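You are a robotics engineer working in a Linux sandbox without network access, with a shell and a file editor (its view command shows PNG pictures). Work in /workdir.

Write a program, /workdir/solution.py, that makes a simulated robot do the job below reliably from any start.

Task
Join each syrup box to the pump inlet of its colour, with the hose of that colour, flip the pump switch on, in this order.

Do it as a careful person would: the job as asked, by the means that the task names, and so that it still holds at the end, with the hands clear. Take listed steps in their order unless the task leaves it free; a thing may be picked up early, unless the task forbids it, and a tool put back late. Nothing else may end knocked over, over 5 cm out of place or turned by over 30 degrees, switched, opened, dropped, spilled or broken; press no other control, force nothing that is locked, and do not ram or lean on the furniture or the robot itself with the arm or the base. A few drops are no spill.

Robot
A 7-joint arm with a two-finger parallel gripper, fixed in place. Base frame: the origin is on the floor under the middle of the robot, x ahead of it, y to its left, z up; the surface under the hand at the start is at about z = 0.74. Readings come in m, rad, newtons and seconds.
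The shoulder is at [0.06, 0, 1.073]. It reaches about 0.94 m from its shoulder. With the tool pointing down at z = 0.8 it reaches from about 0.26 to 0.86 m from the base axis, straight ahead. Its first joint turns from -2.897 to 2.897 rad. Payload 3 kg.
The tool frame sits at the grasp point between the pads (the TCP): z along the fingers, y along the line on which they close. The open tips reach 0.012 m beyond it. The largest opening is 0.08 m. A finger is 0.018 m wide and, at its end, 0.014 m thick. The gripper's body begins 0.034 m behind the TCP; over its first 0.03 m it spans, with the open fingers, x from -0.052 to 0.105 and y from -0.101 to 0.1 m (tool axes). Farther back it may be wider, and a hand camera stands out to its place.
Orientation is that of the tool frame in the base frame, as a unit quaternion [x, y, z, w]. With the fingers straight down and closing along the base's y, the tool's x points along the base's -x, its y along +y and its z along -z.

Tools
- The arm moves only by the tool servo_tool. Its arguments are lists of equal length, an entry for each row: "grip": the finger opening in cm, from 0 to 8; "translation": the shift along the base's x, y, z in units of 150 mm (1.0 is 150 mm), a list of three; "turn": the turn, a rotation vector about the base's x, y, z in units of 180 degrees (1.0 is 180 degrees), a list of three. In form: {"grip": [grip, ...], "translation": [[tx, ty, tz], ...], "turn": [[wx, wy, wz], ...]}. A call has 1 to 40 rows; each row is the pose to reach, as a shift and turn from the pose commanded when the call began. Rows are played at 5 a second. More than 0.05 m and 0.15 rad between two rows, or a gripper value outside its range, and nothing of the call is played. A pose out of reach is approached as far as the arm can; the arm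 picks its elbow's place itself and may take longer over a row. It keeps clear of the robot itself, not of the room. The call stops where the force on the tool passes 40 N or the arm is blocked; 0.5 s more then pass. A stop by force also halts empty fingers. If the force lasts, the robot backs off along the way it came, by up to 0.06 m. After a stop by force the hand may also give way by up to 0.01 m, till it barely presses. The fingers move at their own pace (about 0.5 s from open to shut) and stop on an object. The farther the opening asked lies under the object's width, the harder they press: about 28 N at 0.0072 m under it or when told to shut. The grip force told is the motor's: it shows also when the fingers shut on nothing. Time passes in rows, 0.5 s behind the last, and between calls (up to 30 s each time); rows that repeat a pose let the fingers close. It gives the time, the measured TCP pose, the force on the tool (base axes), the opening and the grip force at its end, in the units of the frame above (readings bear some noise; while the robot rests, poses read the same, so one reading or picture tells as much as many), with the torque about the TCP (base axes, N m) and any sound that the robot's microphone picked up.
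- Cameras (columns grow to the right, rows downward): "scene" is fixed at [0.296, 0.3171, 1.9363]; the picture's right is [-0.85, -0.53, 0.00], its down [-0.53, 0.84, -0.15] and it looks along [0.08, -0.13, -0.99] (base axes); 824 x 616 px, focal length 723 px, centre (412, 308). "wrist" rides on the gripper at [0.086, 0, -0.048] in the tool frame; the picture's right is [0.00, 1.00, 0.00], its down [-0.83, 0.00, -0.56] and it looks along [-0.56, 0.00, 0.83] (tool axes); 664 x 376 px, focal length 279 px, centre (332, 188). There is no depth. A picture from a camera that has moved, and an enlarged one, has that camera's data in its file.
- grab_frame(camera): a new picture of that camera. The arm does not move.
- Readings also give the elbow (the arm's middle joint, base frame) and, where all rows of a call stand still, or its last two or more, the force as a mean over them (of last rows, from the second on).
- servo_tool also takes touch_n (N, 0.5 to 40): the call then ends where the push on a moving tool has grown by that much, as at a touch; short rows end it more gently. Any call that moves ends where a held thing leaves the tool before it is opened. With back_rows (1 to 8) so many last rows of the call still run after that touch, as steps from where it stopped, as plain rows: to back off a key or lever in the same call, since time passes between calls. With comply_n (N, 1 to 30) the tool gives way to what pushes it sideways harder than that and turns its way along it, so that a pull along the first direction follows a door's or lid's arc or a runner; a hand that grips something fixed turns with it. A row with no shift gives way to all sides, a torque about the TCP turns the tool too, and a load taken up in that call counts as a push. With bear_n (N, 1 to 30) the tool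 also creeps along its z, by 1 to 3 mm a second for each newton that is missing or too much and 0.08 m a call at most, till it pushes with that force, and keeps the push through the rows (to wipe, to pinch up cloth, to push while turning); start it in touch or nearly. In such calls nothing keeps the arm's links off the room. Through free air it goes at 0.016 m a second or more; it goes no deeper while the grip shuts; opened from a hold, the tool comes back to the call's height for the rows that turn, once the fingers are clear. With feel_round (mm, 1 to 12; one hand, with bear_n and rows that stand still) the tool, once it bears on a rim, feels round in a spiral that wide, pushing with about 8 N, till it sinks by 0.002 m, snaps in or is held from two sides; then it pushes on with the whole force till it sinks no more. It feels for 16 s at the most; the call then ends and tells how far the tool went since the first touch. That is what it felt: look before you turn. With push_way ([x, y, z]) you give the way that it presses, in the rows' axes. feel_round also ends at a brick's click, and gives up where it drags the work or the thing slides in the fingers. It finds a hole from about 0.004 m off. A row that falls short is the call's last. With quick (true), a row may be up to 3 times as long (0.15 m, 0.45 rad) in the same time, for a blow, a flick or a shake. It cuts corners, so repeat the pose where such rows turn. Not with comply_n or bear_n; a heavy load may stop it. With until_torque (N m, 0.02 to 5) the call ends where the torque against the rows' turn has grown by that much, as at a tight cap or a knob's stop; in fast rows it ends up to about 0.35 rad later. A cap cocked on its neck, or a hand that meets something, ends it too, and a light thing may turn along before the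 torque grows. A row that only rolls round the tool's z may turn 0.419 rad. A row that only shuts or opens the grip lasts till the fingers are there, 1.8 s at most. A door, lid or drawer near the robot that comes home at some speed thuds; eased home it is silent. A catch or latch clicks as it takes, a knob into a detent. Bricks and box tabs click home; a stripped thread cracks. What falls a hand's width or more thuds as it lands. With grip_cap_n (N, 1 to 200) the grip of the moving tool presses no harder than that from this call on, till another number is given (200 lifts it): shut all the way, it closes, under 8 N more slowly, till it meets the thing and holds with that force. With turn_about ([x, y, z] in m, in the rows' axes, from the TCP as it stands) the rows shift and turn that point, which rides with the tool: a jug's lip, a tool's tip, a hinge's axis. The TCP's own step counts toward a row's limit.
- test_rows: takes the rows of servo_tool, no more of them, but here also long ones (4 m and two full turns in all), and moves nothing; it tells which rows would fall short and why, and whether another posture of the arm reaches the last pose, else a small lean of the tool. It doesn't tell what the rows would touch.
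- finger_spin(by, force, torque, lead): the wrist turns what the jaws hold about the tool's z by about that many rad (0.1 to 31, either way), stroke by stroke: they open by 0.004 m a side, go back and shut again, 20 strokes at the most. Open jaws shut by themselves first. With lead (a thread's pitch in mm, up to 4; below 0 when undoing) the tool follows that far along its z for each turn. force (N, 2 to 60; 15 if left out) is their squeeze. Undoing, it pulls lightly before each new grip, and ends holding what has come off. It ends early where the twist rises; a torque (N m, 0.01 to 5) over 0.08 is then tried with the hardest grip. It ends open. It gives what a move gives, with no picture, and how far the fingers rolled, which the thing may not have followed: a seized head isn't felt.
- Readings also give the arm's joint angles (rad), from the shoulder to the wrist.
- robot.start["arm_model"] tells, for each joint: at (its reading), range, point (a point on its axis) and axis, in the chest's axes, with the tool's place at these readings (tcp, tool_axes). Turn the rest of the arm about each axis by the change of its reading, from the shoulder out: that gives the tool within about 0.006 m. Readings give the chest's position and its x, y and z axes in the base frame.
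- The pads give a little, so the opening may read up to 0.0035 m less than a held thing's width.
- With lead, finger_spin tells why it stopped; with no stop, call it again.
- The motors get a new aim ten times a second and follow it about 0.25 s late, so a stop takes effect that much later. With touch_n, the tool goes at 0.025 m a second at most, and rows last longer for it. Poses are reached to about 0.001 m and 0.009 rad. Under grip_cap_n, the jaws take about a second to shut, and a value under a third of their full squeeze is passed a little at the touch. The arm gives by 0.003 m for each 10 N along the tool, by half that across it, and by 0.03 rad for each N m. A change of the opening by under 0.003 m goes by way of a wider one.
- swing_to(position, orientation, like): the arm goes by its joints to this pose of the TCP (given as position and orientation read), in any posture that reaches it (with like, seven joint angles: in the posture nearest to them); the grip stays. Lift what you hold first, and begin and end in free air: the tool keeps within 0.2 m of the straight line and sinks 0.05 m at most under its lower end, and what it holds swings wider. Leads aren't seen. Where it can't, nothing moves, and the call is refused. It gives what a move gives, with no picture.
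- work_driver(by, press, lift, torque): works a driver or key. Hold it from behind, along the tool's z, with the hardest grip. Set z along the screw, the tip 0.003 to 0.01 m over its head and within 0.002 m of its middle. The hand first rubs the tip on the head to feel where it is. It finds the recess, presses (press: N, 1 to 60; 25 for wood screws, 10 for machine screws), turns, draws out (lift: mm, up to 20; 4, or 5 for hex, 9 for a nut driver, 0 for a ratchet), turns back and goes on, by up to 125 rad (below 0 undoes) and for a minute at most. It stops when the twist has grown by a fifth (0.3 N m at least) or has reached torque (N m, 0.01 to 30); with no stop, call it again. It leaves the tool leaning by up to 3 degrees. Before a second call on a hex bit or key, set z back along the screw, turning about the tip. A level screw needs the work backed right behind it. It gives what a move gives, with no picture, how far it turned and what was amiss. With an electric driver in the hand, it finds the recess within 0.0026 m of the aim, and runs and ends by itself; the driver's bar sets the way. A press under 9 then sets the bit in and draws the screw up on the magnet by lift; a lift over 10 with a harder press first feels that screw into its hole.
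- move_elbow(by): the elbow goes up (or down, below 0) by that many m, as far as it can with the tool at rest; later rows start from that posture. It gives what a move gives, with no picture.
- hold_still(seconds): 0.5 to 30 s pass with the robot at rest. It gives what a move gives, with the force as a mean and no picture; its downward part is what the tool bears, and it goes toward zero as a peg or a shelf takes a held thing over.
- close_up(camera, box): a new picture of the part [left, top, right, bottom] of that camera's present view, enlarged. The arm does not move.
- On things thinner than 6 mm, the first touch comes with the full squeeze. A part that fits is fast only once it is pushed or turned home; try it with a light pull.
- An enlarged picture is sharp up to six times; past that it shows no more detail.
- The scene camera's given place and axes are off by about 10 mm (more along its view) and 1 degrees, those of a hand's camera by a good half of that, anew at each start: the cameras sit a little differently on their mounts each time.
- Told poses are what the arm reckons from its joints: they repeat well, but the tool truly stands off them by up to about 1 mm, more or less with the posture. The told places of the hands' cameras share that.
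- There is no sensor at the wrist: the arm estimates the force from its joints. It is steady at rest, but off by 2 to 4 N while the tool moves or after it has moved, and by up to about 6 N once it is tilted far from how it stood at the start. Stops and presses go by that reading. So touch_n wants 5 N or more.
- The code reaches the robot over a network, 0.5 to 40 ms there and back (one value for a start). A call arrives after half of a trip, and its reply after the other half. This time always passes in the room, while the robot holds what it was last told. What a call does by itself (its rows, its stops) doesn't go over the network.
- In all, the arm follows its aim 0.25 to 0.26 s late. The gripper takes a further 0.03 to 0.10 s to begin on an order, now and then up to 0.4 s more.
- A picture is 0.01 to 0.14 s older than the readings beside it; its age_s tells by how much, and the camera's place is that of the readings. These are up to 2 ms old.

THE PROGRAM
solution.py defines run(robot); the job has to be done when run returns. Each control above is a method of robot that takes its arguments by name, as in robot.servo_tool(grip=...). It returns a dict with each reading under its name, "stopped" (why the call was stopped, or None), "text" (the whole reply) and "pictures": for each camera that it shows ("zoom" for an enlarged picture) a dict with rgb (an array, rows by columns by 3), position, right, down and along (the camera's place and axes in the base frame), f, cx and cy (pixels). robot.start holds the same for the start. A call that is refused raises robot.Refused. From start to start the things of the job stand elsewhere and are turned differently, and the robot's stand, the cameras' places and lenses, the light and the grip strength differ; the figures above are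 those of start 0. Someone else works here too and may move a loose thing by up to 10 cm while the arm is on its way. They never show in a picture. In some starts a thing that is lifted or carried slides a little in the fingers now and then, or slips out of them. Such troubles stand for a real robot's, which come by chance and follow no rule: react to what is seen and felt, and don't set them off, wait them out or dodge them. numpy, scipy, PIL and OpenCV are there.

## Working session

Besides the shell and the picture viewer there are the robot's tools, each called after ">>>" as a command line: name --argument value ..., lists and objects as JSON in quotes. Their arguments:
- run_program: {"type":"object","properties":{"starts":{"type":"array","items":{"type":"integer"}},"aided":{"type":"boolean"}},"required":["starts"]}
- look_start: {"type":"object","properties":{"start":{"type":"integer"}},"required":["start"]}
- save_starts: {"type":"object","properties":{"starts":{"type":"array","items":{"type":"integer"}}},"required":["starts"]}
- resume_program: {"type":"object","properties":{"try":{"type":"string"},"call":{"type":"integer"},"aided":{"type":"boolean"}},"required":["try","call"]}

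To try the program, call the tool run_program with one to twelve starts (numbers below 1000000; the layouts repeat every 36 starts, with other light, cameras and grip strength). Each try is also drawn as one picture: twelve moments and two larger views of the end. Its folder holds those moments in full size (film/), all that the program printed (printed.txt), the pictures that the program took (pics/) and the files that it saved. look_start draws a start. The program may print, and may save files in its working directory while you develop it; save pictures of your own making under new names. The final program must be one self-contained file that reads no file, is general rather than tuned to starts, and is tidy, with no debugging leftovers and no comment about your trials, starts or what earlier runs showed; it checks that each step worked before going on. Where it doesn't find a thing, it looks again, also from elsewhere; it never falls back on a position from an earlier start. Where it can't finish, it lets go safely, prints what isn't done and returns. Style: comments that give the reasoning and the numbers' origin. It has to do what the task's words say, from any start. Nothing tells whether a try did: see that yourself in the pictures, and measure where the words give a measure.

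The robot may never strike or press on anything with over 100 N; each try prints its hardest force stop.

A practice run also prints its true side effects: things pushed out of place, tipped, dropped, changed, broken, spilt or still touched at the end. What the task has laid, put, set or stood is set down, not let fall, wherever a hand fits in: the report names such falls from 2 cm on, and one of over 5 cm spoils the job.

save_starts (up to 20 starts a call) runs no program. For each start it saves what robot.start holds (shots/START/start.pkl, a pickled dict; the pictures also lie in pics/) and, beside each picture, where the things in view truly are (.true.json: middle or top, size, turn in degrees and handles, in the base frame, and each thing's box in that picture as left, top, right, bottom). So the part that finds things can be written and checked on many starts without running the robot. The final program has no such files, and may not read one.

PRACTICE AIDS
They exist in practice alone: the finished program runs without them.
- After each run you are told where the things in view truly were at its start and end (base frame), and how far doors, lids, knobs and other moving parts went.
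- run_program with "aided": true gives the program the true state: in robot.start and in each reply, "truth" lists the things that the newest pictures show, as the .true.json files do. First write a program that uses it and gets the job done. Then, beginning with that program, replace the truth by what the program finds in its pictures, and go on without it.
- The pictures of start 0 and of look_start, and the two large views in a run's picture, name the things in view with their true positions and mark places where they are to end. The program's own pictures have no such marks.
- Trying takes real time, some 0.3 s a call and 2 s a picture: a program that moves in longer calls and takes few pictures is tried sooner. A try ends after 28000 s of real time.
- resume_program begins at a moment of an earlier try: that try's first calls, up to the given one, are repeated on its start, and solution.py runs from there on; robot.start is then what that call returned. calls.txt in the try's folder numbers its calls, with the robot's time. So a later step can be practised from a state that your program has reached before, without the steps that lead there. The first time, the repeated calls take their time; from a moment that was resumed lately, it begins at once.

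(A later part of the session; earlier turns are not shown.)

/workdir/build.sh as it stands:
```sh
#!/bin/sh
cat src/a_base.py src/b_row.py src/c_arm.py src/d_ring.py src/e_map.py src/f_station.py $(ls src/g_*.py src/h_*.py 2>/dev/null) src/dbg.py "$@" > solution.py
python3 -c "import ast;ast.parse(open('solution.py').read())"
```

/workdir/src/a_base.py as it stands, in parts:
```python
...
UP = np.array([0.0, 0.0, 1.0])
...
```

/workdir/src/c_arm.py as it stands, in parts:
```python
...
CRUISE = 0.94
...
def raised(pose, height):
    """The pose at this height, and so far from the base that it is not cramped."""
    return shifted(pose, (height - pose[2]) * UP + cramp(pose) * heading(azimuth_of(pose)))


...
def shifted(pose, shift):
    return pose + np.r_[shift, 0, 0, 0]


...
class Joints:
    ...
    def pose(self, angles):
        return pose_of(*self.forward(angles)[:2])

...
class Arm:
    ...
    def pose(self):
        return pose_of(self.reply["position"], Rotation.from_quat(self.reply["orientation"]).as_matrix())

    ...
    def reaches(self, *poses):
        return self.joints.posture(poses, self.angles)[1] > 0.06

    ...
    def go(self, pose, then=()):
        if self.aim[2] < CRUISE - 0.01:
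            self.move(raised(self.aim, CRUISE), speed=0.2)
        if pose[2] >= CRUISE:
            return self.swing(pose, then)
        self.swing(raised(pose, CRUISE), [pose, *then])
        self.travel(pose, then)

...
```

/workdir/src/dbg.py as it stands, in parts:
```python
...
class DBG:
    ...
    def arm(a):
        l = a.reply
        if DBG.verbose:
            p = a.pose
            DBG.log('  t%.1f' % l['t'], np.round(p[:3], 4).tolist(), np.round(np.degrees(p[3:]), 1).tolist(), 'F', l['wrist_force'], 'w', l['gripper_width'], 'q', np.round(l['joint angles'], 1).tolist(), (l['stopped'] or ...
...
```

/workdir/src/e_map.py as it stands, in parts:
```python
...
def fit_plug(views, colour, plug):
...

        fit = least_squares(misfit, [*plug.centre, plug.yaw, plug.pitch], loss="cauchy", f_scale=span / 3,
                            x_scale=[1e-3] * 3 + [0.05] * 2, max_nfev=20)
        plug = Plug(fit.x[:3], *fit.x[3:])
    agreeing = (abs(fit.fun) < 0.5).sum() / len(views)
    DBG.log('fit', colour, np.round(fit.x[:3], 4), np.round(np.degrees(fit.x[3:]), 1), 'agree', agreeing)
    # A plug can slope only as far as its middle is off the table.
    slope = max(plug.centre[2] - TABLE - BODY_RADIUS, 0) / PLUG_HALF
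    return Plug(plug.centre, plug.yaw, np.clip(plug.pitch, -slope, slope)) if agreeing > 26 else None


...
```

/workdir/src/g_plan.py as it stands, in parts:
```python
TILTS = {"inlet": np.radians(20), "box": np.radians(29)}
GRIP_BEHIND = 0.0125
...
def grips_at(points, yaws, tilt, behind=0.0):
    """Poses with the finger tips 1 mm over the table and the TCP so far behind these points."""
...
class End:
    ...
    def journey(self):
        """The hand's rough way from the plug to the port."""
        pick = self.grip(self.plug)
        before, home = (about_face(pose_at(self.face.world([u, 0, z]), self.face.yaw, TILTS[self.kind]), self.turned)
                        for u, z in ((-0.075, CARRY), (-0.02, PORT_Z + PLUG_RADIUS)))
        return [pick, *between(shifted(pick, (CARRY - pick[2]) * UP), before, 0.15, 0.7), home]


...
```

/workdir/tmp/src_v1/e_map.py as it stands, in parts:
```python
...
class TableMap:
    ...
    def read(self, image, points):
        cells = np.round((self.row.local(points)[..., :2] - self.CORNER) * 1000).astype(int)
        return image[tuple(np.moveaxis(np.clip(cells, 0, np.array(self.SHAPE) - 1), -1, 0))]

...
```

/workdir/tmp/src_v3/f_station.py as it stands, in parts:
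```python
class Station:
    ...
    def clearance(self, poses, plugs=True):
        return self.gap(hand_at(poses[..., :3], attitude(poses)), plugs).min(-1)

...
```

```bash
cd /workdir && cat src/g_plan.py
```

```text
TILTS = {"inlet": np.radians(20), "box": np.radians(29)}
GRIP_BEHIND = 0.0125
OPENING = 0.026
CARRY = 0.835
HOSE_SPAN = 0.31
FOOTPRINT = grid(np.linspace(-0.009, 0.009, 4), np.linspace(-0.026, 0.026, 9), [0.0])
AROUND_PLUG = np.r_[FOOTPRINT - [0.0075, 0, 0], grid(np.linspace(-0.028, 0.022, 6), [0.0], [0.0])]
UNDER_CAMERA = grid([-0.137, -0.122, -0.107], [-0.012, 0, 0.012], [0.0])


def grips_at(points, yaws, tilt, behind=0.0):
    """Poses with the finger tips 1 mm over the table and the TCP so far behind these points."""
    yaws = np.asarray(yaws, float)
    poses = np.zeros(yaws.shape + (6,))
    poses[..., 0] = points[..., 0] - behind * np.cos(yaws)
    poses[..., 1] = points[..., 1] - behind * np.sin(yaws)
    poses[..., 2] = TABLE + 0.001 + 0.009 * np.sin(tilt) + 0.012 * np.cos(tilt)
    poses[..., 3], poses[..., 4] = yaws, tilt
    return poses


def about_face(poses, turned=True):
    """The same lean of the fingers with the camera on the other side."""
    return np.where(np.asarray(turned)[..., None], poses * [1, 1, 1, 1, -1, -1] + [0, 0, 0, np.pi, 0, 0], poses)


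def shortfall(value, wanted):
    return np.maximum(1 - value / wanted, 0)


def bearing(vectors):
    return np.arctan2(vectors[..., 1], vectors[..., 0])


class End:
    """A free end of a hose and the port that it belongs in; its plug may be a guess."""

    def __init__(self, port, face, plug, root, seen):
        self.port, self.face, self.plug, self.root, self.seen = port, face, plug, root, seen
        self.colour, self.kind = port
        self.turned = self.needs_turning(grips_at(plug.centre, plug.yaw, 0.0))

    def winding(self, poses):
        """The facing from which the hand turns the plug to its port the short way; the long way curls the hose."""
        return wrap(poses[..., 3] - self.face.yaw) + wrap(self.face.yaw - azimuth_of(poses))

    def needs_turning(self, poses):
        return (self.kind == "inlet") & (self.winding(poses) < np.radians(-90))

    def grip(self, plug, tilt=None):
        return about_face(grips_at(plug.centre, plug.yaw, tilt or TILTS[self.kind], GRIP_BEHIND), self.turned)

    def journey(self):
        """The hand's rough way from the plug to the port."""
        pick = self.grip(self.plug)
        before, home = (about_face(pose_at(self.face.world([u, 0, z]), self.face.yaw, TILTS[self.kind]), self.turned)
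                        for u, z in ((-0.075, CARRY), (-0.02, PORT_Z + PLUG_RADIUS)))
        return [pick, *between(shifted(pick, (CARRY - pick[2]) * UP), before, 0.15, 0.7), home]


class Planner:
    def __init__(self, arm, station):
        self.arm, self.station = arm, station
        self.setbacks, self.tried = dict.fromkeys(station.ports, 0), []
        self.random = np.random.default_rng(0)

    def ends(self, table, colour):
        station, points = self.station, table.hoses[colour]
        anchor = station.anchor(colour)
        if len(points) < 100:
            return
        if anchor:
            roots = {"box" if anchor == "inlet" else "inlet": station.ports[colour, anchor].world([-0.04, 0, PORT_Z])}
        else:
            order = np.argsort(station.side_of(colour) * station.row.local(points)[:, 1])
            roots = {"box": np.median(points[order[:40]], 0), "inlet": np.median(points[order[-40:]], 0)}
        for kind, root in roots.items():
            port, face = (colour, kind), station.ports[colour, kind]
            last = np.median(points[np.argsort(np.linalg.norm(points - root, axis=1))[-40:]], 0)
            span = np.linalg.norm(last - root)
            plugs = [plug for plug in table.plugs[colour] if anchor or np.linalg.norm(plug.centre - root) > span / 2]
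            if plugs:
                yield End(port, face, max(plugs, key=lambda plug: np.linalg.norm(plug.centre - root)), root, True)
                continue
            yaw = bearing(last - root)
            if station.row.local(last)[0] < station.edge + 0.01:
                last = last + max(HOSE_SPAN - span, 0) * heading(yaw)
            yield End(port, face, Plug(last, yaw), root, False)

    def urgency(self, end):
        station = self.station
        cost = 0.1 * self.setbacks[end.port] ** 2
        if station.anchor(end.colour):
            return cost + 8 + 10 * (INLET_SLOTS[-1] - abs(station.row.local(station.ports[end.colour, "inlet"].origin)[1]))
        return cost + 5 * (station.row.local((end.plug.centre + end.root) / 2)[0] - station.edge) + 5 * (end.kind == "box")

    def tries_at(self, point):
        return sum(np.linalg.norm(point[:2] - spot[:2]) < 0.012 for spot in self.tried)

    def choose(self, table, colours, may_move):
        """The end to work on and the way on which to move its hose, or None for that if its plug can be taken."""
        ends = [end for colour in colours for end in self.ends(table, colour)]
        plans = [(self.pick_cost(table, end) + self.urgency(end), end, None) for end in ends]
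        for end in sorted(ends, key=self.urgency):
            if may_move and 2.5 + self.urgency(end) < min(plan[0] for plan in plans):
                cost, way = (self.fetch if self.station.anchor(end.colour) else self.shift)(table, end)
                plans.append((2.5 + self.urgency(end) + 0.3 * cost, end, way))
        plans = [plan for plan in plans if plan[0] < (np.inf if may_move else 2.5)]
        return min(plans, key=lambda plan: plan[0])[1:] if plans else (None, None)

    def pick_cost(self, table, end):
        if not end.seen:
            return np.inf
        station, plug = self.station, end.plug
        pose, spot = end.grip(plug), pose_at(plug.centre, plug.yaw, 0.0)
        clearance, beside = station.clearance(pose), table.room(end.colour, spot, AROUND_PLUG)
        inside = station.row.local(plug.centre)[0] - station.edge
        DBG.log('pick?', end.port, np.round(station.row.local(plug.centre) * 1e3), 'yaw %.0f facing %.0f' % (np.degrees(wrap(plug.yaw - station.row.yaw)), np.degrees(facing(pose))), 'turned' * int(end.turned), 'clear %.3f beside %.3f' % (clearance, beside), self.tries_at(plug.centre), clearance > 0.004 and beside > 0.003 and self.arm.reaches(raised(pose, CRUISE), pose))
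        if (clearance < 0.004 or beside < 0.003 or inside < -0.005 or self.tries_at(plug.centre) > 1
                or (end.winding(pose) < np.radians(-115) and not end.turned)
                or not self.arm.reaches(raised(pose, CRUISE), pose)):
            return np.inf
        return shortfall(beside, 0.008) + 10 * cramp(pose) + 0.3 * shortfall(table.room(end.colour, spot, UNDER_CAMERA), 0.005)

    def hose_grips(self, table, end):
        """Poses that take hold of a plain piece of the hose or of this end's plug, with their costs."""
        station, colour, points = self.station, end.colour, table.hoses[end.colour]
        tree, holds, poses, costs = cKDTree(points[:, :2]), [], [], []
        if end.seen:
            holds = [(end.plug.world([x, 0, 0]), end.plug.yaw, 0.8, [0]) for x in (-0.008, 0.002, 0.012)]
        for seed in points[np.unique(np.round(points[:, :2] / 0.008), axis=0, return_index=True)[1]]:
            middle = points[tree.query_ball_point(seed[:2], 0.008)].mean(0)
            piece = points[tree.query_ball_point(middle[:2], 0.018)]
            if len(piece) < 20:
                continue
            spreads, axes = np.linalg.eigh(np.cov(piece[:, :2].T))
            width, length = np.sqrt(12 * abs(spreads))
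            if width < 0.015 and length > 0.026:
                holds.append((middle, bearing(axes[:, 1]), 60 * width, [-20, 0, 20]))
        for middle, yaw, cost, skews in holds:
            for way, skew, tilt in grid([0, np.pi], np.radians(skews), np.radians([0, 25])):
                pose = grips_at(middle, yaw + way + skew, tilt, 0.007 * tilt)
                pose[2] = max(pose[2], middle[2] - 0.003)
                poses.append(pose)
                costs.append(cost + 15 * (middle[2] - TABLE) + abs(skew) + tilt + self.tries_at(middle))
        poses, costs = np.reshape(poses, (-1, 6)), np.array(costs)
        if len(poses):
            beside = table.room(colour, poses, FOOTPRINT)
            costs += shortfall(beside, 0.008) + 3 * (beside < 0.003) + awkward(poses)
            costs += 2 * shortfall(station.row.local(poses[:, :3])[:, 0] - station.edge, 0.008)
            costs[station.clearance(poses) < 0.006] = np.inf
        return poses, costs

    def landing_costs(self, table, end, centres, yaws):
        """How badly the plug would lie at these places for being taken."""
        picks = grips_at(centres, yaws, TILTS[end.kind], GRIP_BEHIND)
        picks = about_face(picks, end.needs_turning(picks))
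        return (3 * shortfall(self.station.clearance(picks), 0.03) + awkward(picks)
                + 3 * shortfall(table.room(end.colour, grips_at(centres, yaws, 0.0), AROUND_PLUG), 0.04) ** 1.5
                + 2 * shortfall(self.station.row.local(centres)[:, 0] - self.station.edge, 0.06)
                + 0.1 * self.setbacks[end.port] * self.random.standard_normal(len(centres)))

    def first_open(self, plans):
        for cost, way, *info in sorted(plans, key=lambda plan: plan[0])[:40]:
            steps = np.array([step for leg in zip(way, way[1:]) for step in between(*leg, 0.02, 0.2)])
            if self.station.clearance(steps).min() > 0.005 and self.arm.reaches(raised(way[0], CRUISE), *way):
                DBG.shift(self.station, cost, way, *info)
                return cost, way
        return np.inf, None

    def shift(self, table, end):
        """Draws a loose hose over the table as a whole, to where the plug at this end lies free."""
        station, row, plug = self.station, self.station.row, end.plug
        points = table.hoses[end.colour][::20]
        # Another loose hose that touches this one may come along.
        own = cKDTree(table.hoses[end.colour][:, :2])
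        towed = [table.hoses[other][::20] for other in HUES if len(table.hoses[other]) and not station.anchor(other)
                 and np.sort(own.query(table.hoses[other][:, :2])[0])[:10].max() < 0.004]
        u, v, turns = grid(np.arange(station.edge + 0.04, -0.08, 0.01),
                           row.local(plug.centre)[1] + np.arange(-0.2, 0.21, 0.02),
                           np.radians([0, 10, -10, 25, -25, 50, -50])).T
        centres = row.world(np.c_[u, v, np.full(len(u), plug.centre[2])])
        moves = centres - plug.centre
        body, convoy = (spun(np.vstack([*part, plug.centre]) - plug.centre, turns) + centres[:, None]
                        for part in ([points], towed))
        inward = -station.side_of(end.colour) * row.local(centres)[:, 1]
        costs = (self.landing_costs(table, end, centres, plug.yaw + turns)
                 + 2 * abs(turns) + 3 * np.linalg.norm(moves, axis=1) + 2 * (np.linalg.norm(moves, axis=1) < 0.02)
                 + 30 * np.maximum(inward + station.side_of(end.colour) * row.local(plug.centre)[1], 0)
                 + shortfall(row.local(body)[..., 0].min(1) - station.edge, 0.03)
                 + shortfall(row.local(convoy)[..., 0].min(1) - station.edge, 0.03)
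                 + 40 * np.maximum(abs(row.local(body)[..., 1]).max(1) - 0.58, 0)
                 + 0.5 * shortfall(station.gap(body).min(1), 0.015))
        best = np.argsort(costs)[:100]
        grips, grip_costs = self.hose_grips(table, end)
        reach = np.linalg.norm(grips[:, :3] - plug.centre, axis=1)
        grip_costs = grip_costs + 6 * reach + 0.2 * abs(wrap(grips[:, 3] - row.yaw))
        plans = []
        for k in np.argsort(grip_costs)[:80]:
            grip = grips[k]
            goals = np.tile(grip, (len(best), 1))
            goals[:, :2] = (centres[best] + spun(grip[:3] - plug.centre, turns[best])[:, 0])[:, :2]
            goals[:, 3] += turns[best]
            along = (goals[:, :3] - grip[:3]) @ row.axes[:, 1]
            # A long piece that is pushed ahead of the fingers veers off.
            ahead = (np.sign(along)[:, None] * ((points - grip[:3]) @ row.axes[:, 1])).max(1)
            total = (grip_costs[k] + costs[best] + awkward(goals) + 60 * abs(along) * np.maximum(ahead - 0.15, 0)
                     + 0.7 * shortfall(table.room(end.colour, goals, FOOTPRINT), 0.005)
                     + shortfall(row.local(goals[:, :3])[:, 0] - station.edge, 0.02))
            for j in np.argsort(total)[:2]:
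                corner = shifted(grip + 0.3 * (goals[j] - grip), 0.4 * along[j] * row.axes[:, 1])
                way = [grip, *(shifted(pose, 0.02 * UP) for pose in (grip, corner, goals[j])), goals[j]]
                plans.append((total[j], way, end, centres[best[j]], plug.yaw + turns[best[j]]))
        return self.first_open([plan for plan in plans if plan[0] < np.inf])

    def fetch(self, table, end):
        """Lifts a hose that is joined at one end, swings it round that end and lays it along the table."""
        station, row, root = self.station, self.station.row, end.root
        toward = np.sign((station.ports[end.port].origin - root) @ row.axes[:, 1])
        sides, angles, bends = grid([1, -1], np.radians([35, 45, 55, 65, 75]), np.radians([0, 15, 30, 45])).T
        outward = row.yaw + np.pi
        spokes, tails = outward - sides * angles, outward - sides * (angles + bends)
        grips, grip_costs = self.hose_grips(table, end)
        spans = np.linalg.norm(grips[:, :3] - root, axis=1)
        grip_costs = np.where(spans > 0.14, grip_costs + 8 * np.maximum(0.28 - spans, 0)
                              + 25 * np.maximum(0.19 - spans, 0), np.inf)
        plans = []
        for k in np.argsort(grip_costs)[:60]:
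            grip, span, tail = grips[k], 0.96 * spans[k], max(HOSE_SPAN - spans[k], 0.03)
            now = end.plug.yaw
            if end.seen:
                tail = np.linalg.norm(end.plug.centre - grip[:3])
                now = bearing(end.plug.world([0.03, 0, 0]) - grip[:3])
            goals = np.tile(grip, (len(tails), 1))
            goals[:, :3] = root + np.sqrt(span ** 2 - 0.03 ** 2) * spun([1.0, 0, 0], spokes)[:, 0]
            goals[:, 2] = grips_at(root, 0.0, grip[4])[2]
            goals[:, 3] += wrap(tails - now)
            centres = goals[:, :3] + tail * spun([1.0, 0, 0], tails)[:, 0]
            total = (grip_costs[k] + self.landing_costs(table, end, centres, tails) + awkward(goals)
                     + 15 * abs(row.local(centres)[:, 0] + 0.14) + abs(bends - np.radians(25))
                     + 2 * end.seen * shortfall(np.linalg.norm(centres - end.plug.centre, axis=1), 0.05)
                     + (4 if end.kind == "box" else 1) * (sides != toward)
                     + 0.5 * shortfall(table.room(end.colour, goals, FOOTPRINT), 0.005))
            total[station.clearance(goals) < 0.008] = np.inf
            for j in np.argsort(total)[:2]:
                height = TABLE + 0.04 + 0.75 * tail
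                radius = np.sqrt(max(span ** 2 - (height - PORT_Z) ** 2, 0.06 ** 2))
                first, leaning = bearing(grip[:3] - root), turn(np.cross(heading(now), UP), 3.3 * tail) @ attitude(grip)
                arch = [pose_of(root + radius * heading(first + share * wrap(spokes[j] - first)) + (height - PORT_Z) * UP,
                                turn(UP, share * (goals[j, 3] - grip[3])) @ leaning) for share in np.linspace(0, 1, 4)]
                way = [grip, shifted(grip, 0.02 * UP), *arch, shifted(goals[j], 0.02 * UP), goals[j]]
                plans.append((total[j], way, end, centres[j], tails[j]))
        return self.first_open([plan for plan in plans if plan[0] < np.inf])


def awkward(poses):
    """A cost for poses near the ends of the last joint or of the arm's reach."""
    radius = np.linalg.norm(poses[..., :2] - SHOULDER[:2], axis=-1)
    return (5 * np.maximum(abs(facing(poses) - np.radians(45)) - np.radians(145), 0)
            + 30 * np.maximum(radius - 0.76, 0) + 20 * cramp(poses))
```

```bash
cd /workdir && cat src/h_job.py src/dbg.py; cat st.sh lg.sh ms.sh lib.py; ls runs
```

```text
KNOB_TOP = 0.856


class Job:
    def __init__(self, robot):
        self.robot, self.arm = robot, Arm(robot)
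        self.eyes = DBG.eyes = Eyes(robot, self.arm)
        self.station = self.planner = None
        self.resting_place, self.switched = None, False

    def set_up(self):
        self.arm.set_grip(OPENING)
        station = Station(locate_row(self.robot, self.eyes))
        calibrate(self.eyes, station)
        self.station, self.arm.gap = station, station.gap
        for side in (1, -1):
            self.square_up(side)
        self.planner = Planner(self.arm, station)

    def colours(self, side):
        return [colour for colour, kind in self.station.ports if kind == "box" and self.station.side_of(colour) == side]

    def square_up(self, side):
        station, arm, row = self.station, self.arm, self.station.row
        for _ in range(4):
            measure_boxes(self.eyes, station, side)
            faces = [station.ports[colour, "box"] for colour in self.colours(side)]
            poses = [pose_at(face.world([-GRIP_BEHIND - PLUG_HALF, 0, PORT_Z + PLUG_RADIUS]), face.yaw, TILTS["box"])
                     for face in faces]
            if station.clearance(np.array(poses), plugs=False).min() > 0.003:
                return
            face = max(faces, key=lambda face: abs(row.local(face.origin)[1]))
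            skew = side * (face.yaw - row.yaw)
            if skew > np.radians(14):
                spot, way = face.world([0, side * 0.032, 0.815]), heading(face.yaw + side * np.radians(50))
                length = min((skew - np.radians(11)) / 6.9, 0.03)
            else:
                spot, way = face.world([0, side * 0.014 * np.sign(skew), 0.815]), heading(face.yaw)
                length = np.clip(-0.014 - row.local(face.origin)[0], 0.003, 0.03)
            DBG.log('push', side, np.degrees(skew), length)
            touch = pose_at(spot - row.axes @ [0.015, side * 0.014 * np.sign(skew), 0], row.yaw, np.radians(45))
            start = shifted(touch, -0.012 * row.axes[:, 0])
            arm.set_grip(0.0)
            arm.go(start, [shifted(touch, length * way)])
            arm.move(touch, shifted(touch, (length + 0.002) * way), speed=0.015, touch_n=28)
            arm.move(shifted(arm.aim, -0.025 * row.axes[:, 0]), speed=0.05)
            arm.set_grip(OPENING)

    def lower(self, pose):
        """Goes down to a pose at the table; tells by how much something stopped it short."""
        arm = self.arm
        arm.travel(shifted(pose, 0.02 * UP), [pose])
        arm.move(pose, speed=0.015, touch_n=6)
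        return arm.pose[2] - pose[2]

    def take_plug(self, end):
        arm, eyes, plug = self.arm, self.eyes, end.plug
        pose = end.grip(plug)
        whole = arm.reaches(raised(pose, CRUISE), *end.journey())
        arm.go(raised(pose, pose[2] + 0.115), end.journey() if whole else [pose])
        views = [eyes.look_at(plug.centre, 0.03)]
        arm.travel(shifted(pose, 0.045 * UP), [pose])
        views.append(eyes.look_at(plug.centre, 0.03))
        fitted = fit_plug(views, end.colour, plug)
        DBG.fit(views, plug, fitted)
        if fitted is None or np.linalg.norm(fitted.centre - plug.centre) > 0.012:
            raise Trouble("the plug is not where it was seen")
        if fitted.pitch > np.radians(8) or fitted.pitch < np.radians(-15):
            raise Trouble("the plug lies too steeply")
        tilt = min(TILTS[end.kind] + fitted.pitch, np.radians(32))
        pose = end.grip(fitted, tilt)
        pose[2] = max(pose[2], (fitted.centre - GRIP_BEHIND * fitted.axes[:, 0])[2] + 0.007)
        if self.station.clearance(pose) < 0.001:
            raise Trouble("the plug lies too near the boxes")
        if self.lower(pose) > 0.0025:
            raise Trouble("the fingers came down on something")
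        arm.set_grip(0.0)
        self.resting_place = pose
        if not 0.0125 < arm.width < 0.0175:
            raise Trouble("the fingers did not close on the plug alone")
        front = (fitted.world([PLUG_HALF, 0, 0]) - arm.pose[:3]) @ attitude(arm.pose)
        # The closing fingers bring the plug to their middle.
        return front * [1, 0, 1], max(tilt - fitted.pitch, TILTS[end.kind] - np.radians(0.5))

    def carry(self, goal, then=()):
        arm = self.arm
        if arm.aim[2] < CARRY:
            arm.travel(shifted(arm.aim, (CARRY - arm.aim[2]) * UP), speed=0.08)
        arm.swing(goal, then, straight=True, aside=-0.07 * self.station.row.axes[:, 0])

    def aim_at(self, port):
        """The port's middle as the hand's camera sees it from just before it."""
        face = self.station.ports[port]
        radius = INLET_RING if port[1] == "inlet" else BOX_RING
        centre = face.world(PORT_Z * UP)
        view = self.eyes.look_at(centre, 0.028)
        for _, _, pixels in find_rings(view, face, radius, (-0.006, 0.007), (-0.006, 0.007)):
            if len(pixels) >= 15:
                def misfit(shift):
                    moved = Frame(face.world(shift), face.yaw)
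                    return 1000 * np.r_[ring_misfit(view, pixels, moved, radius, PORT_Z + shift[2]),
                                        shift * [0.5, 0.1, 0.3]]
                fit = least_squares(misfit, np.zeros(3), loss="cauchy", f_scale=0.3, x_scale=1e-3)
                DBG.log('aim', port, len(pixels), np.round(fit.x * 1e3, 1), (abs(fit.fun) < 0.3).sum())
                if (abs(fit.fun) < 0.3).sum() >= 15:
                    return centre + face.axes @ fit.x
        return None

    def push_home(self, flush, way):
        arm = self.arm
        heard = len(arm.sounds)
        rest = arm.force @ way
        arm.move(shifted(flush, -0.006 * way), speed=0.01, touch_n=10)
        for _ in range(10):
            if "snap" in " ".join(arm.sounds[heard:]):
                return True
            if rest - arm.force @ way > 19 or (arm.pose - flush)[:3] @ way > 0.008:
                break
            arm.move(shifted(arm.aim, 0.002 * way))
        return "snap" in " ".join(arm.sounds[heard:])

    def join(self, end):
        arm, port = self.arm, end.port
        face = self.station.ports[port]
        way = face.axes[:, 0]
        front, tilt = self.take_plug(end)
        DBG.hand(self, 'held')
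        flush = about_face(pose_at(face.world(PORT_Z * UP), face.yaw, tilt), end.turned)
        flush = shifted(flush, -attitude(flush) @ front)
        if not self.station.anchor(end.colour):
            # By now the other end may hang over the edge, so the plug must not go back toward it.
            self.resting_place = shifted(flush, -0.062 * way + (self.resting_place[2] - flush[2]) * UP)
        self.carry(shifted(flush, 0.052 * UP - 0.048 * way), [shifted(flush, -0.02 * way), shifted(flush, 0.01 * way)])
        DBG.hand(self, 'carried')
        if arm.width < 0.0125:
            raise Trouble("the plug slipped out")
        seen = None if end.turned else self.aim_at(port)
        if seen is not None:
            flush = shifted(flush, seen - face.world(PORT_Z * UP))
        elif end.kind == "box":
            raise Trouble("the box is not where it was")
        before = shifted(flush, -(TIP_LENGTH + 0.006) * way)
        if not arm.move(shifted(before, 0.025 * UP), before, before, speed=0.06):
            raise Trouble("the way to the port was blocked")
        if not self.push_home(flush, way):
            DBG.hand(self, 'stuck')
            DBG.log('FEEL')
            arm.move(shifted(flush, -(TIP_LENGTH + 0.002) * way), speed=0.02)
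            heard = len(arm.sounds)
            arm.play([arm.aim] * 4, bear_n=10, feel_round=5, push_way=way.tolist())
            arm.aim = arm.pose
            found = shifted(arm.aim, ((flush - arm.aim)[:3] @ way) * way)
            if "snap" not in " ".join(arm.sounds[heard:]) and not self.push_home(found, way):
                DBG.hand(self, 'stuck')
                arm.move(shifted(arm.pose, -0.025 * way), speed=0.03)
                raise Trouble("the plug did not latch")
        self.station.seated.add(port)
        self.resting_place = None
        arm.move(arm.pose)
        arm.set_grip(0.023)
        arm.move(shifted(arm.aim, 0.04 * UP - 0.008 * way), speed=0.08)
        arm.grip = OPENING
        DBG.log('SEATED', port)

    def move_hose(self, end, way):
        arm, grip = self.arm, way[0]
        on_plug = np.linalg.norm(grip[:2] - end.plug.centre[:2]) < 0.025
        arm.go(shifted(grip, 0.06 * UP), way)
        if self.lower(grip) > 0.004:
            raise Trouble("the fingers came down on something")
        arm.set_grip(0.0)
        self.resting_place = grip
        if not 0.003 < arm.width < (0.0175 if on_plug else 0.0095):
            raise Trouble("the fingers did not close on the hose alone")
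        self.resting_place = way[-1]
        if not arm.move(*way[1:-1], speed=0.08):
            raise Trouble("the hose was not brought all the way")
        self.let_go()

    def let_go(self):
        arm, place = self.arm, self.resting_place
        self.resting_place = None
        if place is not None and arm.width > 0.003:
            try:
                if np.linalg.norm((place - arm.aim)[:2]) > 0.01:
                    self.carry(shifted(place, 0.06 * UP), [place])
                self.lower(shifted(place, 0.001 * UP))
            except Trouble:
                arm.move(shifted(arm.aim, (TABLE + 0.017 - arm.aim[2]) * UP), speed=0.025, touch_n=6)
            DBG.both(self, 'down')
        arm.set_grip(OPENING)
        if place is not None:
            arm.move(shifted(arm.aim, 0.016 * UP), speed=0.08)
            arm.set_grip(0.06)
            arm.move(shifted(arm.aim, 0.06 * UP), speed=0.1)
            DBG.both(self, 'released')
            arm.grip = OPENING
            arm.move(shifted(arm.aim, 0.02 * UP), speed=0.1)

    def plug_shows(self, view, port):
        body = self.station.ports[port].world(grid([-0.027, -0.024, -0.021], [-0.003, 0, 0.003], [PORT_Z + 0.004]))
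        hue, saturation, value = np.median(view.sample(view.hsv, body, cv2.INTER_NEAREST), 0)
        card = all(low < x < high for x, (low, high) in zip((hue, saturation, value), CARDBOARD))
        return saturation > 0.22 and label_of(hue, saturation * value) == LABELS[port[0]] and not card

    def look_over(self, side):
        """Maps one side of the table, and strikes off the plugs that no longer sit in their ports."""
        station = self.station
        table = survey(self.eyes, station, side)
        for port in [port for port in station.seated if station.side_of(port[0]) == side]:
            if any(self.plug_shows(view, port) for view in table.views):
                continue
            DBG.log('not shown', port)
            if port[1] == "box":
                measure_boxes(self.eyes, station, side)
            face = station.ports[port]
            self.arm.go_near(pose_at(face.world([0, 0, 0.96]), face.yaw, np.radians(-15)))
            if not self.plug_shows(self.eyes.look_at(face.world(PORT_Z * UP), 0.05), port):
                DBG.log('LOST', port)
                station.seated.discard(port)
                table = TableMap(table.views, station)
        return table

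    def wanting(self, side, fewest):
        free = {colour: sum((colour, kind) not in self.station.seated for kind in TILTS) for colour in self.colours(side)}
        return [colour for colour in free if free[colour] >= fewest]

    def work(self, side, fewest, may_move=True):
        """Joins the hoses of one side until none has so many free ends any more."""
        planner = self.planner
        for _ in range(DBG.steps):
            if not self.wanting(side, fewest):
                return
            try:
                table = self.look_over(side)
                end, way = planner.choose(table, self.wanting(side, fewest), may_move)
                if end is None:
                    return
                planner.setbacks[end.port] += 1
                if way is None:
                    DBG.log('JOIN', end.port)
                    planner.tried.append(end.plug.centre)
                    if end.kind == "box":
                        self.square_up(side)
                    self.join(end)
                else:
                    DBG.log('MOVE', end.port)
                    planner.tried.append(way[0][:3])
                    self.move_hose(end, way)
            except Trouble as trouble:
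                DBG.log('TROUBLE', trouble)
                self.let_go()

    def connect(self):
        self.work(-1, 2, may_move=False)
        for _ in range(DBG.rounds):
            for side, fewest in ((1, 2), (-1, 2), (-1, 1), (1, 1)):
                self.work(side, fewest)
            for side in (1, -1):
                self.look_over(side)
            if len(self.station.seated) == len(self.station.ports):
                return
        raise Trouble("not all plugs could be joined")

    def find_knob(self):
        row = self.station.row
        self.arm.go_near(self.station.pose(0.02, 0, 0.96, 0, -12))
        top = grid(np.arange(0.0, 0.06, 0.0005), np.arange(-0.05, 0.05, 0.0005), [KNOB_TOP])
        view = self.eyes.look_at(row.world(top[[0, -1]]), 0.01)
        red = top[view.sample(view.labels(), row.world(top).reshape(120, -1, 3), cv2.INTER_NEAREST).ravel() == LABELS["red"]]
        if len(red) < 300:
            raise Trouble("the switch was not found")
        DBG.log('knob', len(red), np.percentile(red[:, 0], [2, 98]), np.median(red[:, 1]))
        return np.percentile(red[:, 0], 98) - 0.009, np.median(red[:, 1])

    def switch_on(self):
        arm, station = self.arm, self.station
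        for _ in range(3):
            u, v = self.find_knob()
            if v < -0.012:
                self.switched = True
                return
            around = station.pose(u, v, PUMP_TOP + 0.017, 0, 0)
            arm.go(shifted(around, 0.03 * UP), [around])
            if arm.move(around, speed=0.025, touch_n=6):
                arm.move(station.pose(u, -0.023, around[2], 0, 0), speed=0.012, touch_n=14)
                arm.move(shifted(arm.pose, 0.004 * station.row.axes[:, 1]))


def run(robot):
    job = Job(robot)
    try:
        job.set_up()
        job.connect()
        job.switch_on()
    except Trouble as trouble:
        job.let_go()
        print("Stopped:", trouble)
    print(len(job.station.seated), job.switched, job.arm.sounds)


import pickle as _pk
class DBG:
    n = 0
    rings = []
    verbose = True
    @staticmethod
    def arm(a):
        l = a.reply
        if DBG.verbose:
            p = a.pose
            DBG.log('  t%.1f' % l['t'], np.round(p[:3], 4).tolist(), np.round(np.degrees(p[3:]), 1).tolist(), 'F', l['wrist_force'], 'w', l['gripper_width'], 'q', np.round(l['joint angles'], 1).tolist(), (l['stopped'] or '')[:75], l.get('heard', ''), l.get('the tool went since the first touch', ''), *[v for k, v in l.items() if 'out of reach' in k])
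    @staticmethod
    def log(*a):
        with open('log.txt', 'a') as f: print(*a, file=f)
    @staticmethod
    def save(name, obj):
        _pk.dump(obj, open('d%03d_%s.pkl' % (DBG.n, name), 'wb')); DBG.n += 1


def _dbgdraw(table, station):
    cols = {'red': (0, 0, 255), 'brown': (30, 60, 110), 'orange': (0, 140, 255), 'yellow': (0, 220, 220), 'green': (0, 170, 0), 'blue': (255, 80, 0)}
    row = station.row; v = table.views[0]
    side = np.sign(np.mean([row.local(w.origin)[1] for w in table.views]))
    v0 = 0.58 if side > 0 else 0.2
    pts = row.world(grid(0.03 - np.arange(330) / 1000, v0 - np.arange(780) / 1000, [0.748])).reshape(330, 780, 3)
    real = np.clip(v.sample(v.image, pts)[..., ::-1] * 190, 0, 255).astype(np.uint8)
    im = np.full((330, 780, 3), 235, np.uint8); im[int((0.03 - station.edge) * 1000):] = 170
    def cell(p):
        l = row.local(p); return int((v0 - l[1]) * 1000), int((0.03 - l[0]) * 1000)
    for c in LABELS:
        for p in table.hoses[c]:
            w = min(max(p[2] - 0.75, 0) / 0.05, 0.7); x, y = cell(p)
            if 0 <= x < 779 and 0 <= y < 329: im[y:y + 2, x:x + 2] = np.array(cols[c]) * (1 - w) + 235 * w
    for c in LABELS:
        for p in table.plugs[c]:
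            cv2.arrowedLine(im, cell(p.centre), cell(p.centre + 0.035 * heading(p.yaw)), (0, 0, 0), 2)
            cv2.putText(im, '%d' % round((p.centre[2] - TABLE) * 1000), cell(p.centre + 0.012 * row.axes[:, 0]), 0, 0.45, (0, 0, 0), 1)
    for f in station.ports.values(): cv2.line(im, cell(f.world([0, -0.015, 0])), cell(f.world([0, 0.015, 0])), (0, 0, 0), 2)
    DBG.cell = cell
    return real, im
def _dbgmap(table, station):
    DBG.last = 'm%03d.png' % DBG.n; DBG.pair = _dbgdraw(table, station); v = table.views[0]
    cv2.imwrite(DBG.last, np.hstack(DBG.pair))
    DBG.log('MAP m%03d' % DBG.n)
    DBG.save('map', ([dict(rgb=v.rgb, position=v.told_origin, right=v.told_axes[:, 0], down=v.told_axes[:, 1], along=v.told_axes[:, 2], f=v.f, cx=v.centre[0], cy=v.centre[1]) for v in table.views], v.white, DBG.eyes.mount, (station.row.origin, station.row.yaw), station.edge, {k: (f.origin, f.yaw) for k, f in station.ports.items()}, set(station.seated)))
DBG.map = _dbgmap


DBG.steps = 10; DBG.rounds = 2
def _dbghand(job, name):
    P = job.robot.close_up(camera='wrist', box=[249, 270, 415, 364])['pictures']['zoom']
    cv2.imwrite('h%03d_%s.png' % (DBG.n, name), P['rgb'][::2, ::2, ::-1]); DBG.n += 1
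DBG.hand = _dbghand



def _dbgboth(job, name):
    P = job.robot.grab_frame(camera='wrist')['pictures']['wrist']['rgb']
    sc = View(job.robot.start['pictures']['scene']); c = sc.project(job.arm.aim[:3] * [1, 1, 0] + 0.78 * UP)
    x, y = int(np.clip(c[0] - 165, 0, 824 - 330)), int(np.clip(c[1] - 123, 0, 616 - 247))
    Q = job.robot.close_up(camera='scene', box=[x, y, x + 330, y + 247])['pictures']['zoom']['rgb']
    cv2.imwrite('b%03d_%s.jpg' % (DBG.n, name), np.hstack([P, cv2.resize(Q, (503, 376))])[..., ::-1]); DBG.n += 1
DBG.both = _dbgboth

def _dbgshift(st, cost, way, end, centre, yaw):
    row = st.row; L = lambda p: np.round(row.local(p[:3])[:2] * 1e3); A = lambda a: round(np.degrees(wrap(a - row.yaw)))
    grip, goal = way[0], way[-1]
    DBG.log('fetch?' if len(way) > 5 else 'shift?', end.port, 'seen' if end.seen else 'GUESS', 'cost %.1f' % cost, 'plug', L(end.plug.centre), A(end.plug.yaw), 'to', L(centre), A(yaw), 'grip', L(grip), A(grip[3]), round(np.degrees(grip[4])), 'z%.0f' % ((grip[2] - TABLE) * 1e3), 'to', L(goal), A(goal[3]))
    if hasattr(DBG, 'pair'):
        im = DBG.pair[0]
        cv2.arrowedLine(im, DBG.cell(grip[:3]), DBG.cell(goal[:3]), (255, 0, 255), 1)
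        cv2.line(im, DBG.cell(grip[:3] + 0.026 * heading(grip[3] + np.pi / 2)), DBG.cell(grip[:3] - 0.026 * heading(grip[3] + np.pi / 2)), (255, 0, 255), 2)
        cv2.arrowedLine(im, DBG.cell(centre), DBG.cell(centre + 0.03 * heading(yaw)), (255, 255, 0), 2)
        cv2.imwrite(DBG.last, np.hstack(DBG.pair))
DBG.shift = _dbgshift

def _dbgfit(views, plug, fitted):
    ims = []
    for v in views:
        im = np.clip(v.image[..., ::-1] * 200, 0, 255).astype(np.uint8).copy()
        p = fitted or plug
        for q in v.project(p.world(p.borders(v.origin)[0])): cv2.circle(im, (int(q[0]), int(q[1])), 1, (0, 255, 0) if fitted else (255, 0, 255), -1)
        ims.append(im[:, 144:520])
    cv2.imwrite('f%03d.jpg' % DBG.n, np.hstack(ims)); DBG.n += 1
DBG.fit = _dbgfit
#!/bin/sh
# one line for each run: the steps in short
for d in "$@"; do echo "${d##*/}: $(grep '^JOIN\|^MOVE\|^TROUBLE\|^FEEL\|^LOST\|^push\|^swing by rows\|^refused\|^not shown\|thud\|^SEATED' $d/log.txt | sed "s/^  t.*thud.*/THUD/; s/^SEATED.*/+/; s/JOIN ('\(...\)[a-z]*', '\(.\).*/J\1.\2/; s/MOVE ('\(...\)[a-z]*', '\(.\).*/m\1.\2/; s/^TROUBLE \(.*\)/[\1]/; s/^push.*/push/; s/^refused.*/refused/" | tr '\n' ' ' | sed 's/ +/+/g')"; done
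#!/bin/sh
# lg.sh RUNDIR : the planner's log without arm lines
grep -v '^  t\|^swing' $1/log.txt | cut -c1-190 | sed 's/  */ /g'
#!/bin/sh
# ms.sh RUNDIR n n n : the real halves of these maps
d=$1; shift
python3 - "$d" "$@" <<'PY'
import sys,cv2,glob,os
from mont import mont
d=sys.argv[1]; fs=[f'{d}/m{int(n):03d}.png' for n in sys.argv[2:]] or sorted(glob.glob(d+'/m*.png'))
mont([cv2.imread(f)[:,:780] for f in fs],3,520,'tmp/m.png',[os.path.basename(f)[:4] for f in fs])
PY
import pickle,json,glob,time,sys,os
from mont import mont
exec(''.join(open(f).read() for f in sorted(glob.glob('/workdir/src/[a-z]_*.py'))+['/workdir/src/dbg.py']))
np.set_printoptions(precision=3,suppress=True,linewidth=220)
DBG.log=staticmethod(print)
def load_map(f):
    pics,white,mount,row,edge,ports,seated=pickle.load(open(f,'rb'))
    st=Station(Frame(*row)); st.edge=edge; st.ports={k:Frame(*v) for k,v in ports.items()}; st.seated=seated
    return [View(P,white,mount) for P in pics],st
def load_pic(f,white=None,mount=None):
    P=json.load(open(f.replace('.png','.json'))); P['rgb']=cv2.imread(f)[...,::-1].copy()
    return View(P,white,mount)
002_start1
004_start0
005_start2
006_start0
007_start0
008_start0
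009_start0
009_start23
009_start33
009_start4
009_start6
009_start8
010_start6
011_start6
012_start6
013_start33
014_start33
015_start33
016_start33
017_start0
017_start33
018_start36
018_start40
018_start41
018_start69
019_start37
019_start42
019_start44
019_start69
```

```bash
cd /workdir && cp -r src tmp/src_v4 && python3 - <<'E'
import re
def sub(f,a,b):
    s=open(f).read(); assert s.count(a)==1,(f,a,s.count(a)); open(f,'w').write(s.replace(a,b))
sub('src/e_map.py','if agreeing > 26 else None','if agreeing > 22 else None')
sub('src/g_plan.py','if (clearance < 0.004 or beside','if (clearance < 0.005 or beside')
sub('src/h_job.py','''        whole = arm.reaches(raised(pose, CRUISE), *end.journey())
        arm.go(raised(pose, pose[2] + 0.115), end.journey() if whole else [pose])
''','''        above = raised(pose, pose[2] + 0.115)
        # Only a slanting view shows the plug's slope, and a turned hand has its camera almost over the plug.
        slanting = shifted(grips_at(plug.centre, pose[3], TILTS[end.kind], GRIP_BEHIND), 0.08 * UP)
        if end.turned and self.station.clearance(slanting) > 0.02 and arm.reaches(raised(slanting, CRUISE), slanting, pose):
            above = slanting
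        whole = arm.reaches(raised(above, CRUISE), above, *end.journey())
        arm.go(above, end.journey() if whole else [pose])
''')
sub('src/dbg.py','DBG.steps = 10; DBG.rounds = 2','DBG.steps = 10; DBG.rounds = 3')
E
./build.sh
```

```text
(no output)
```

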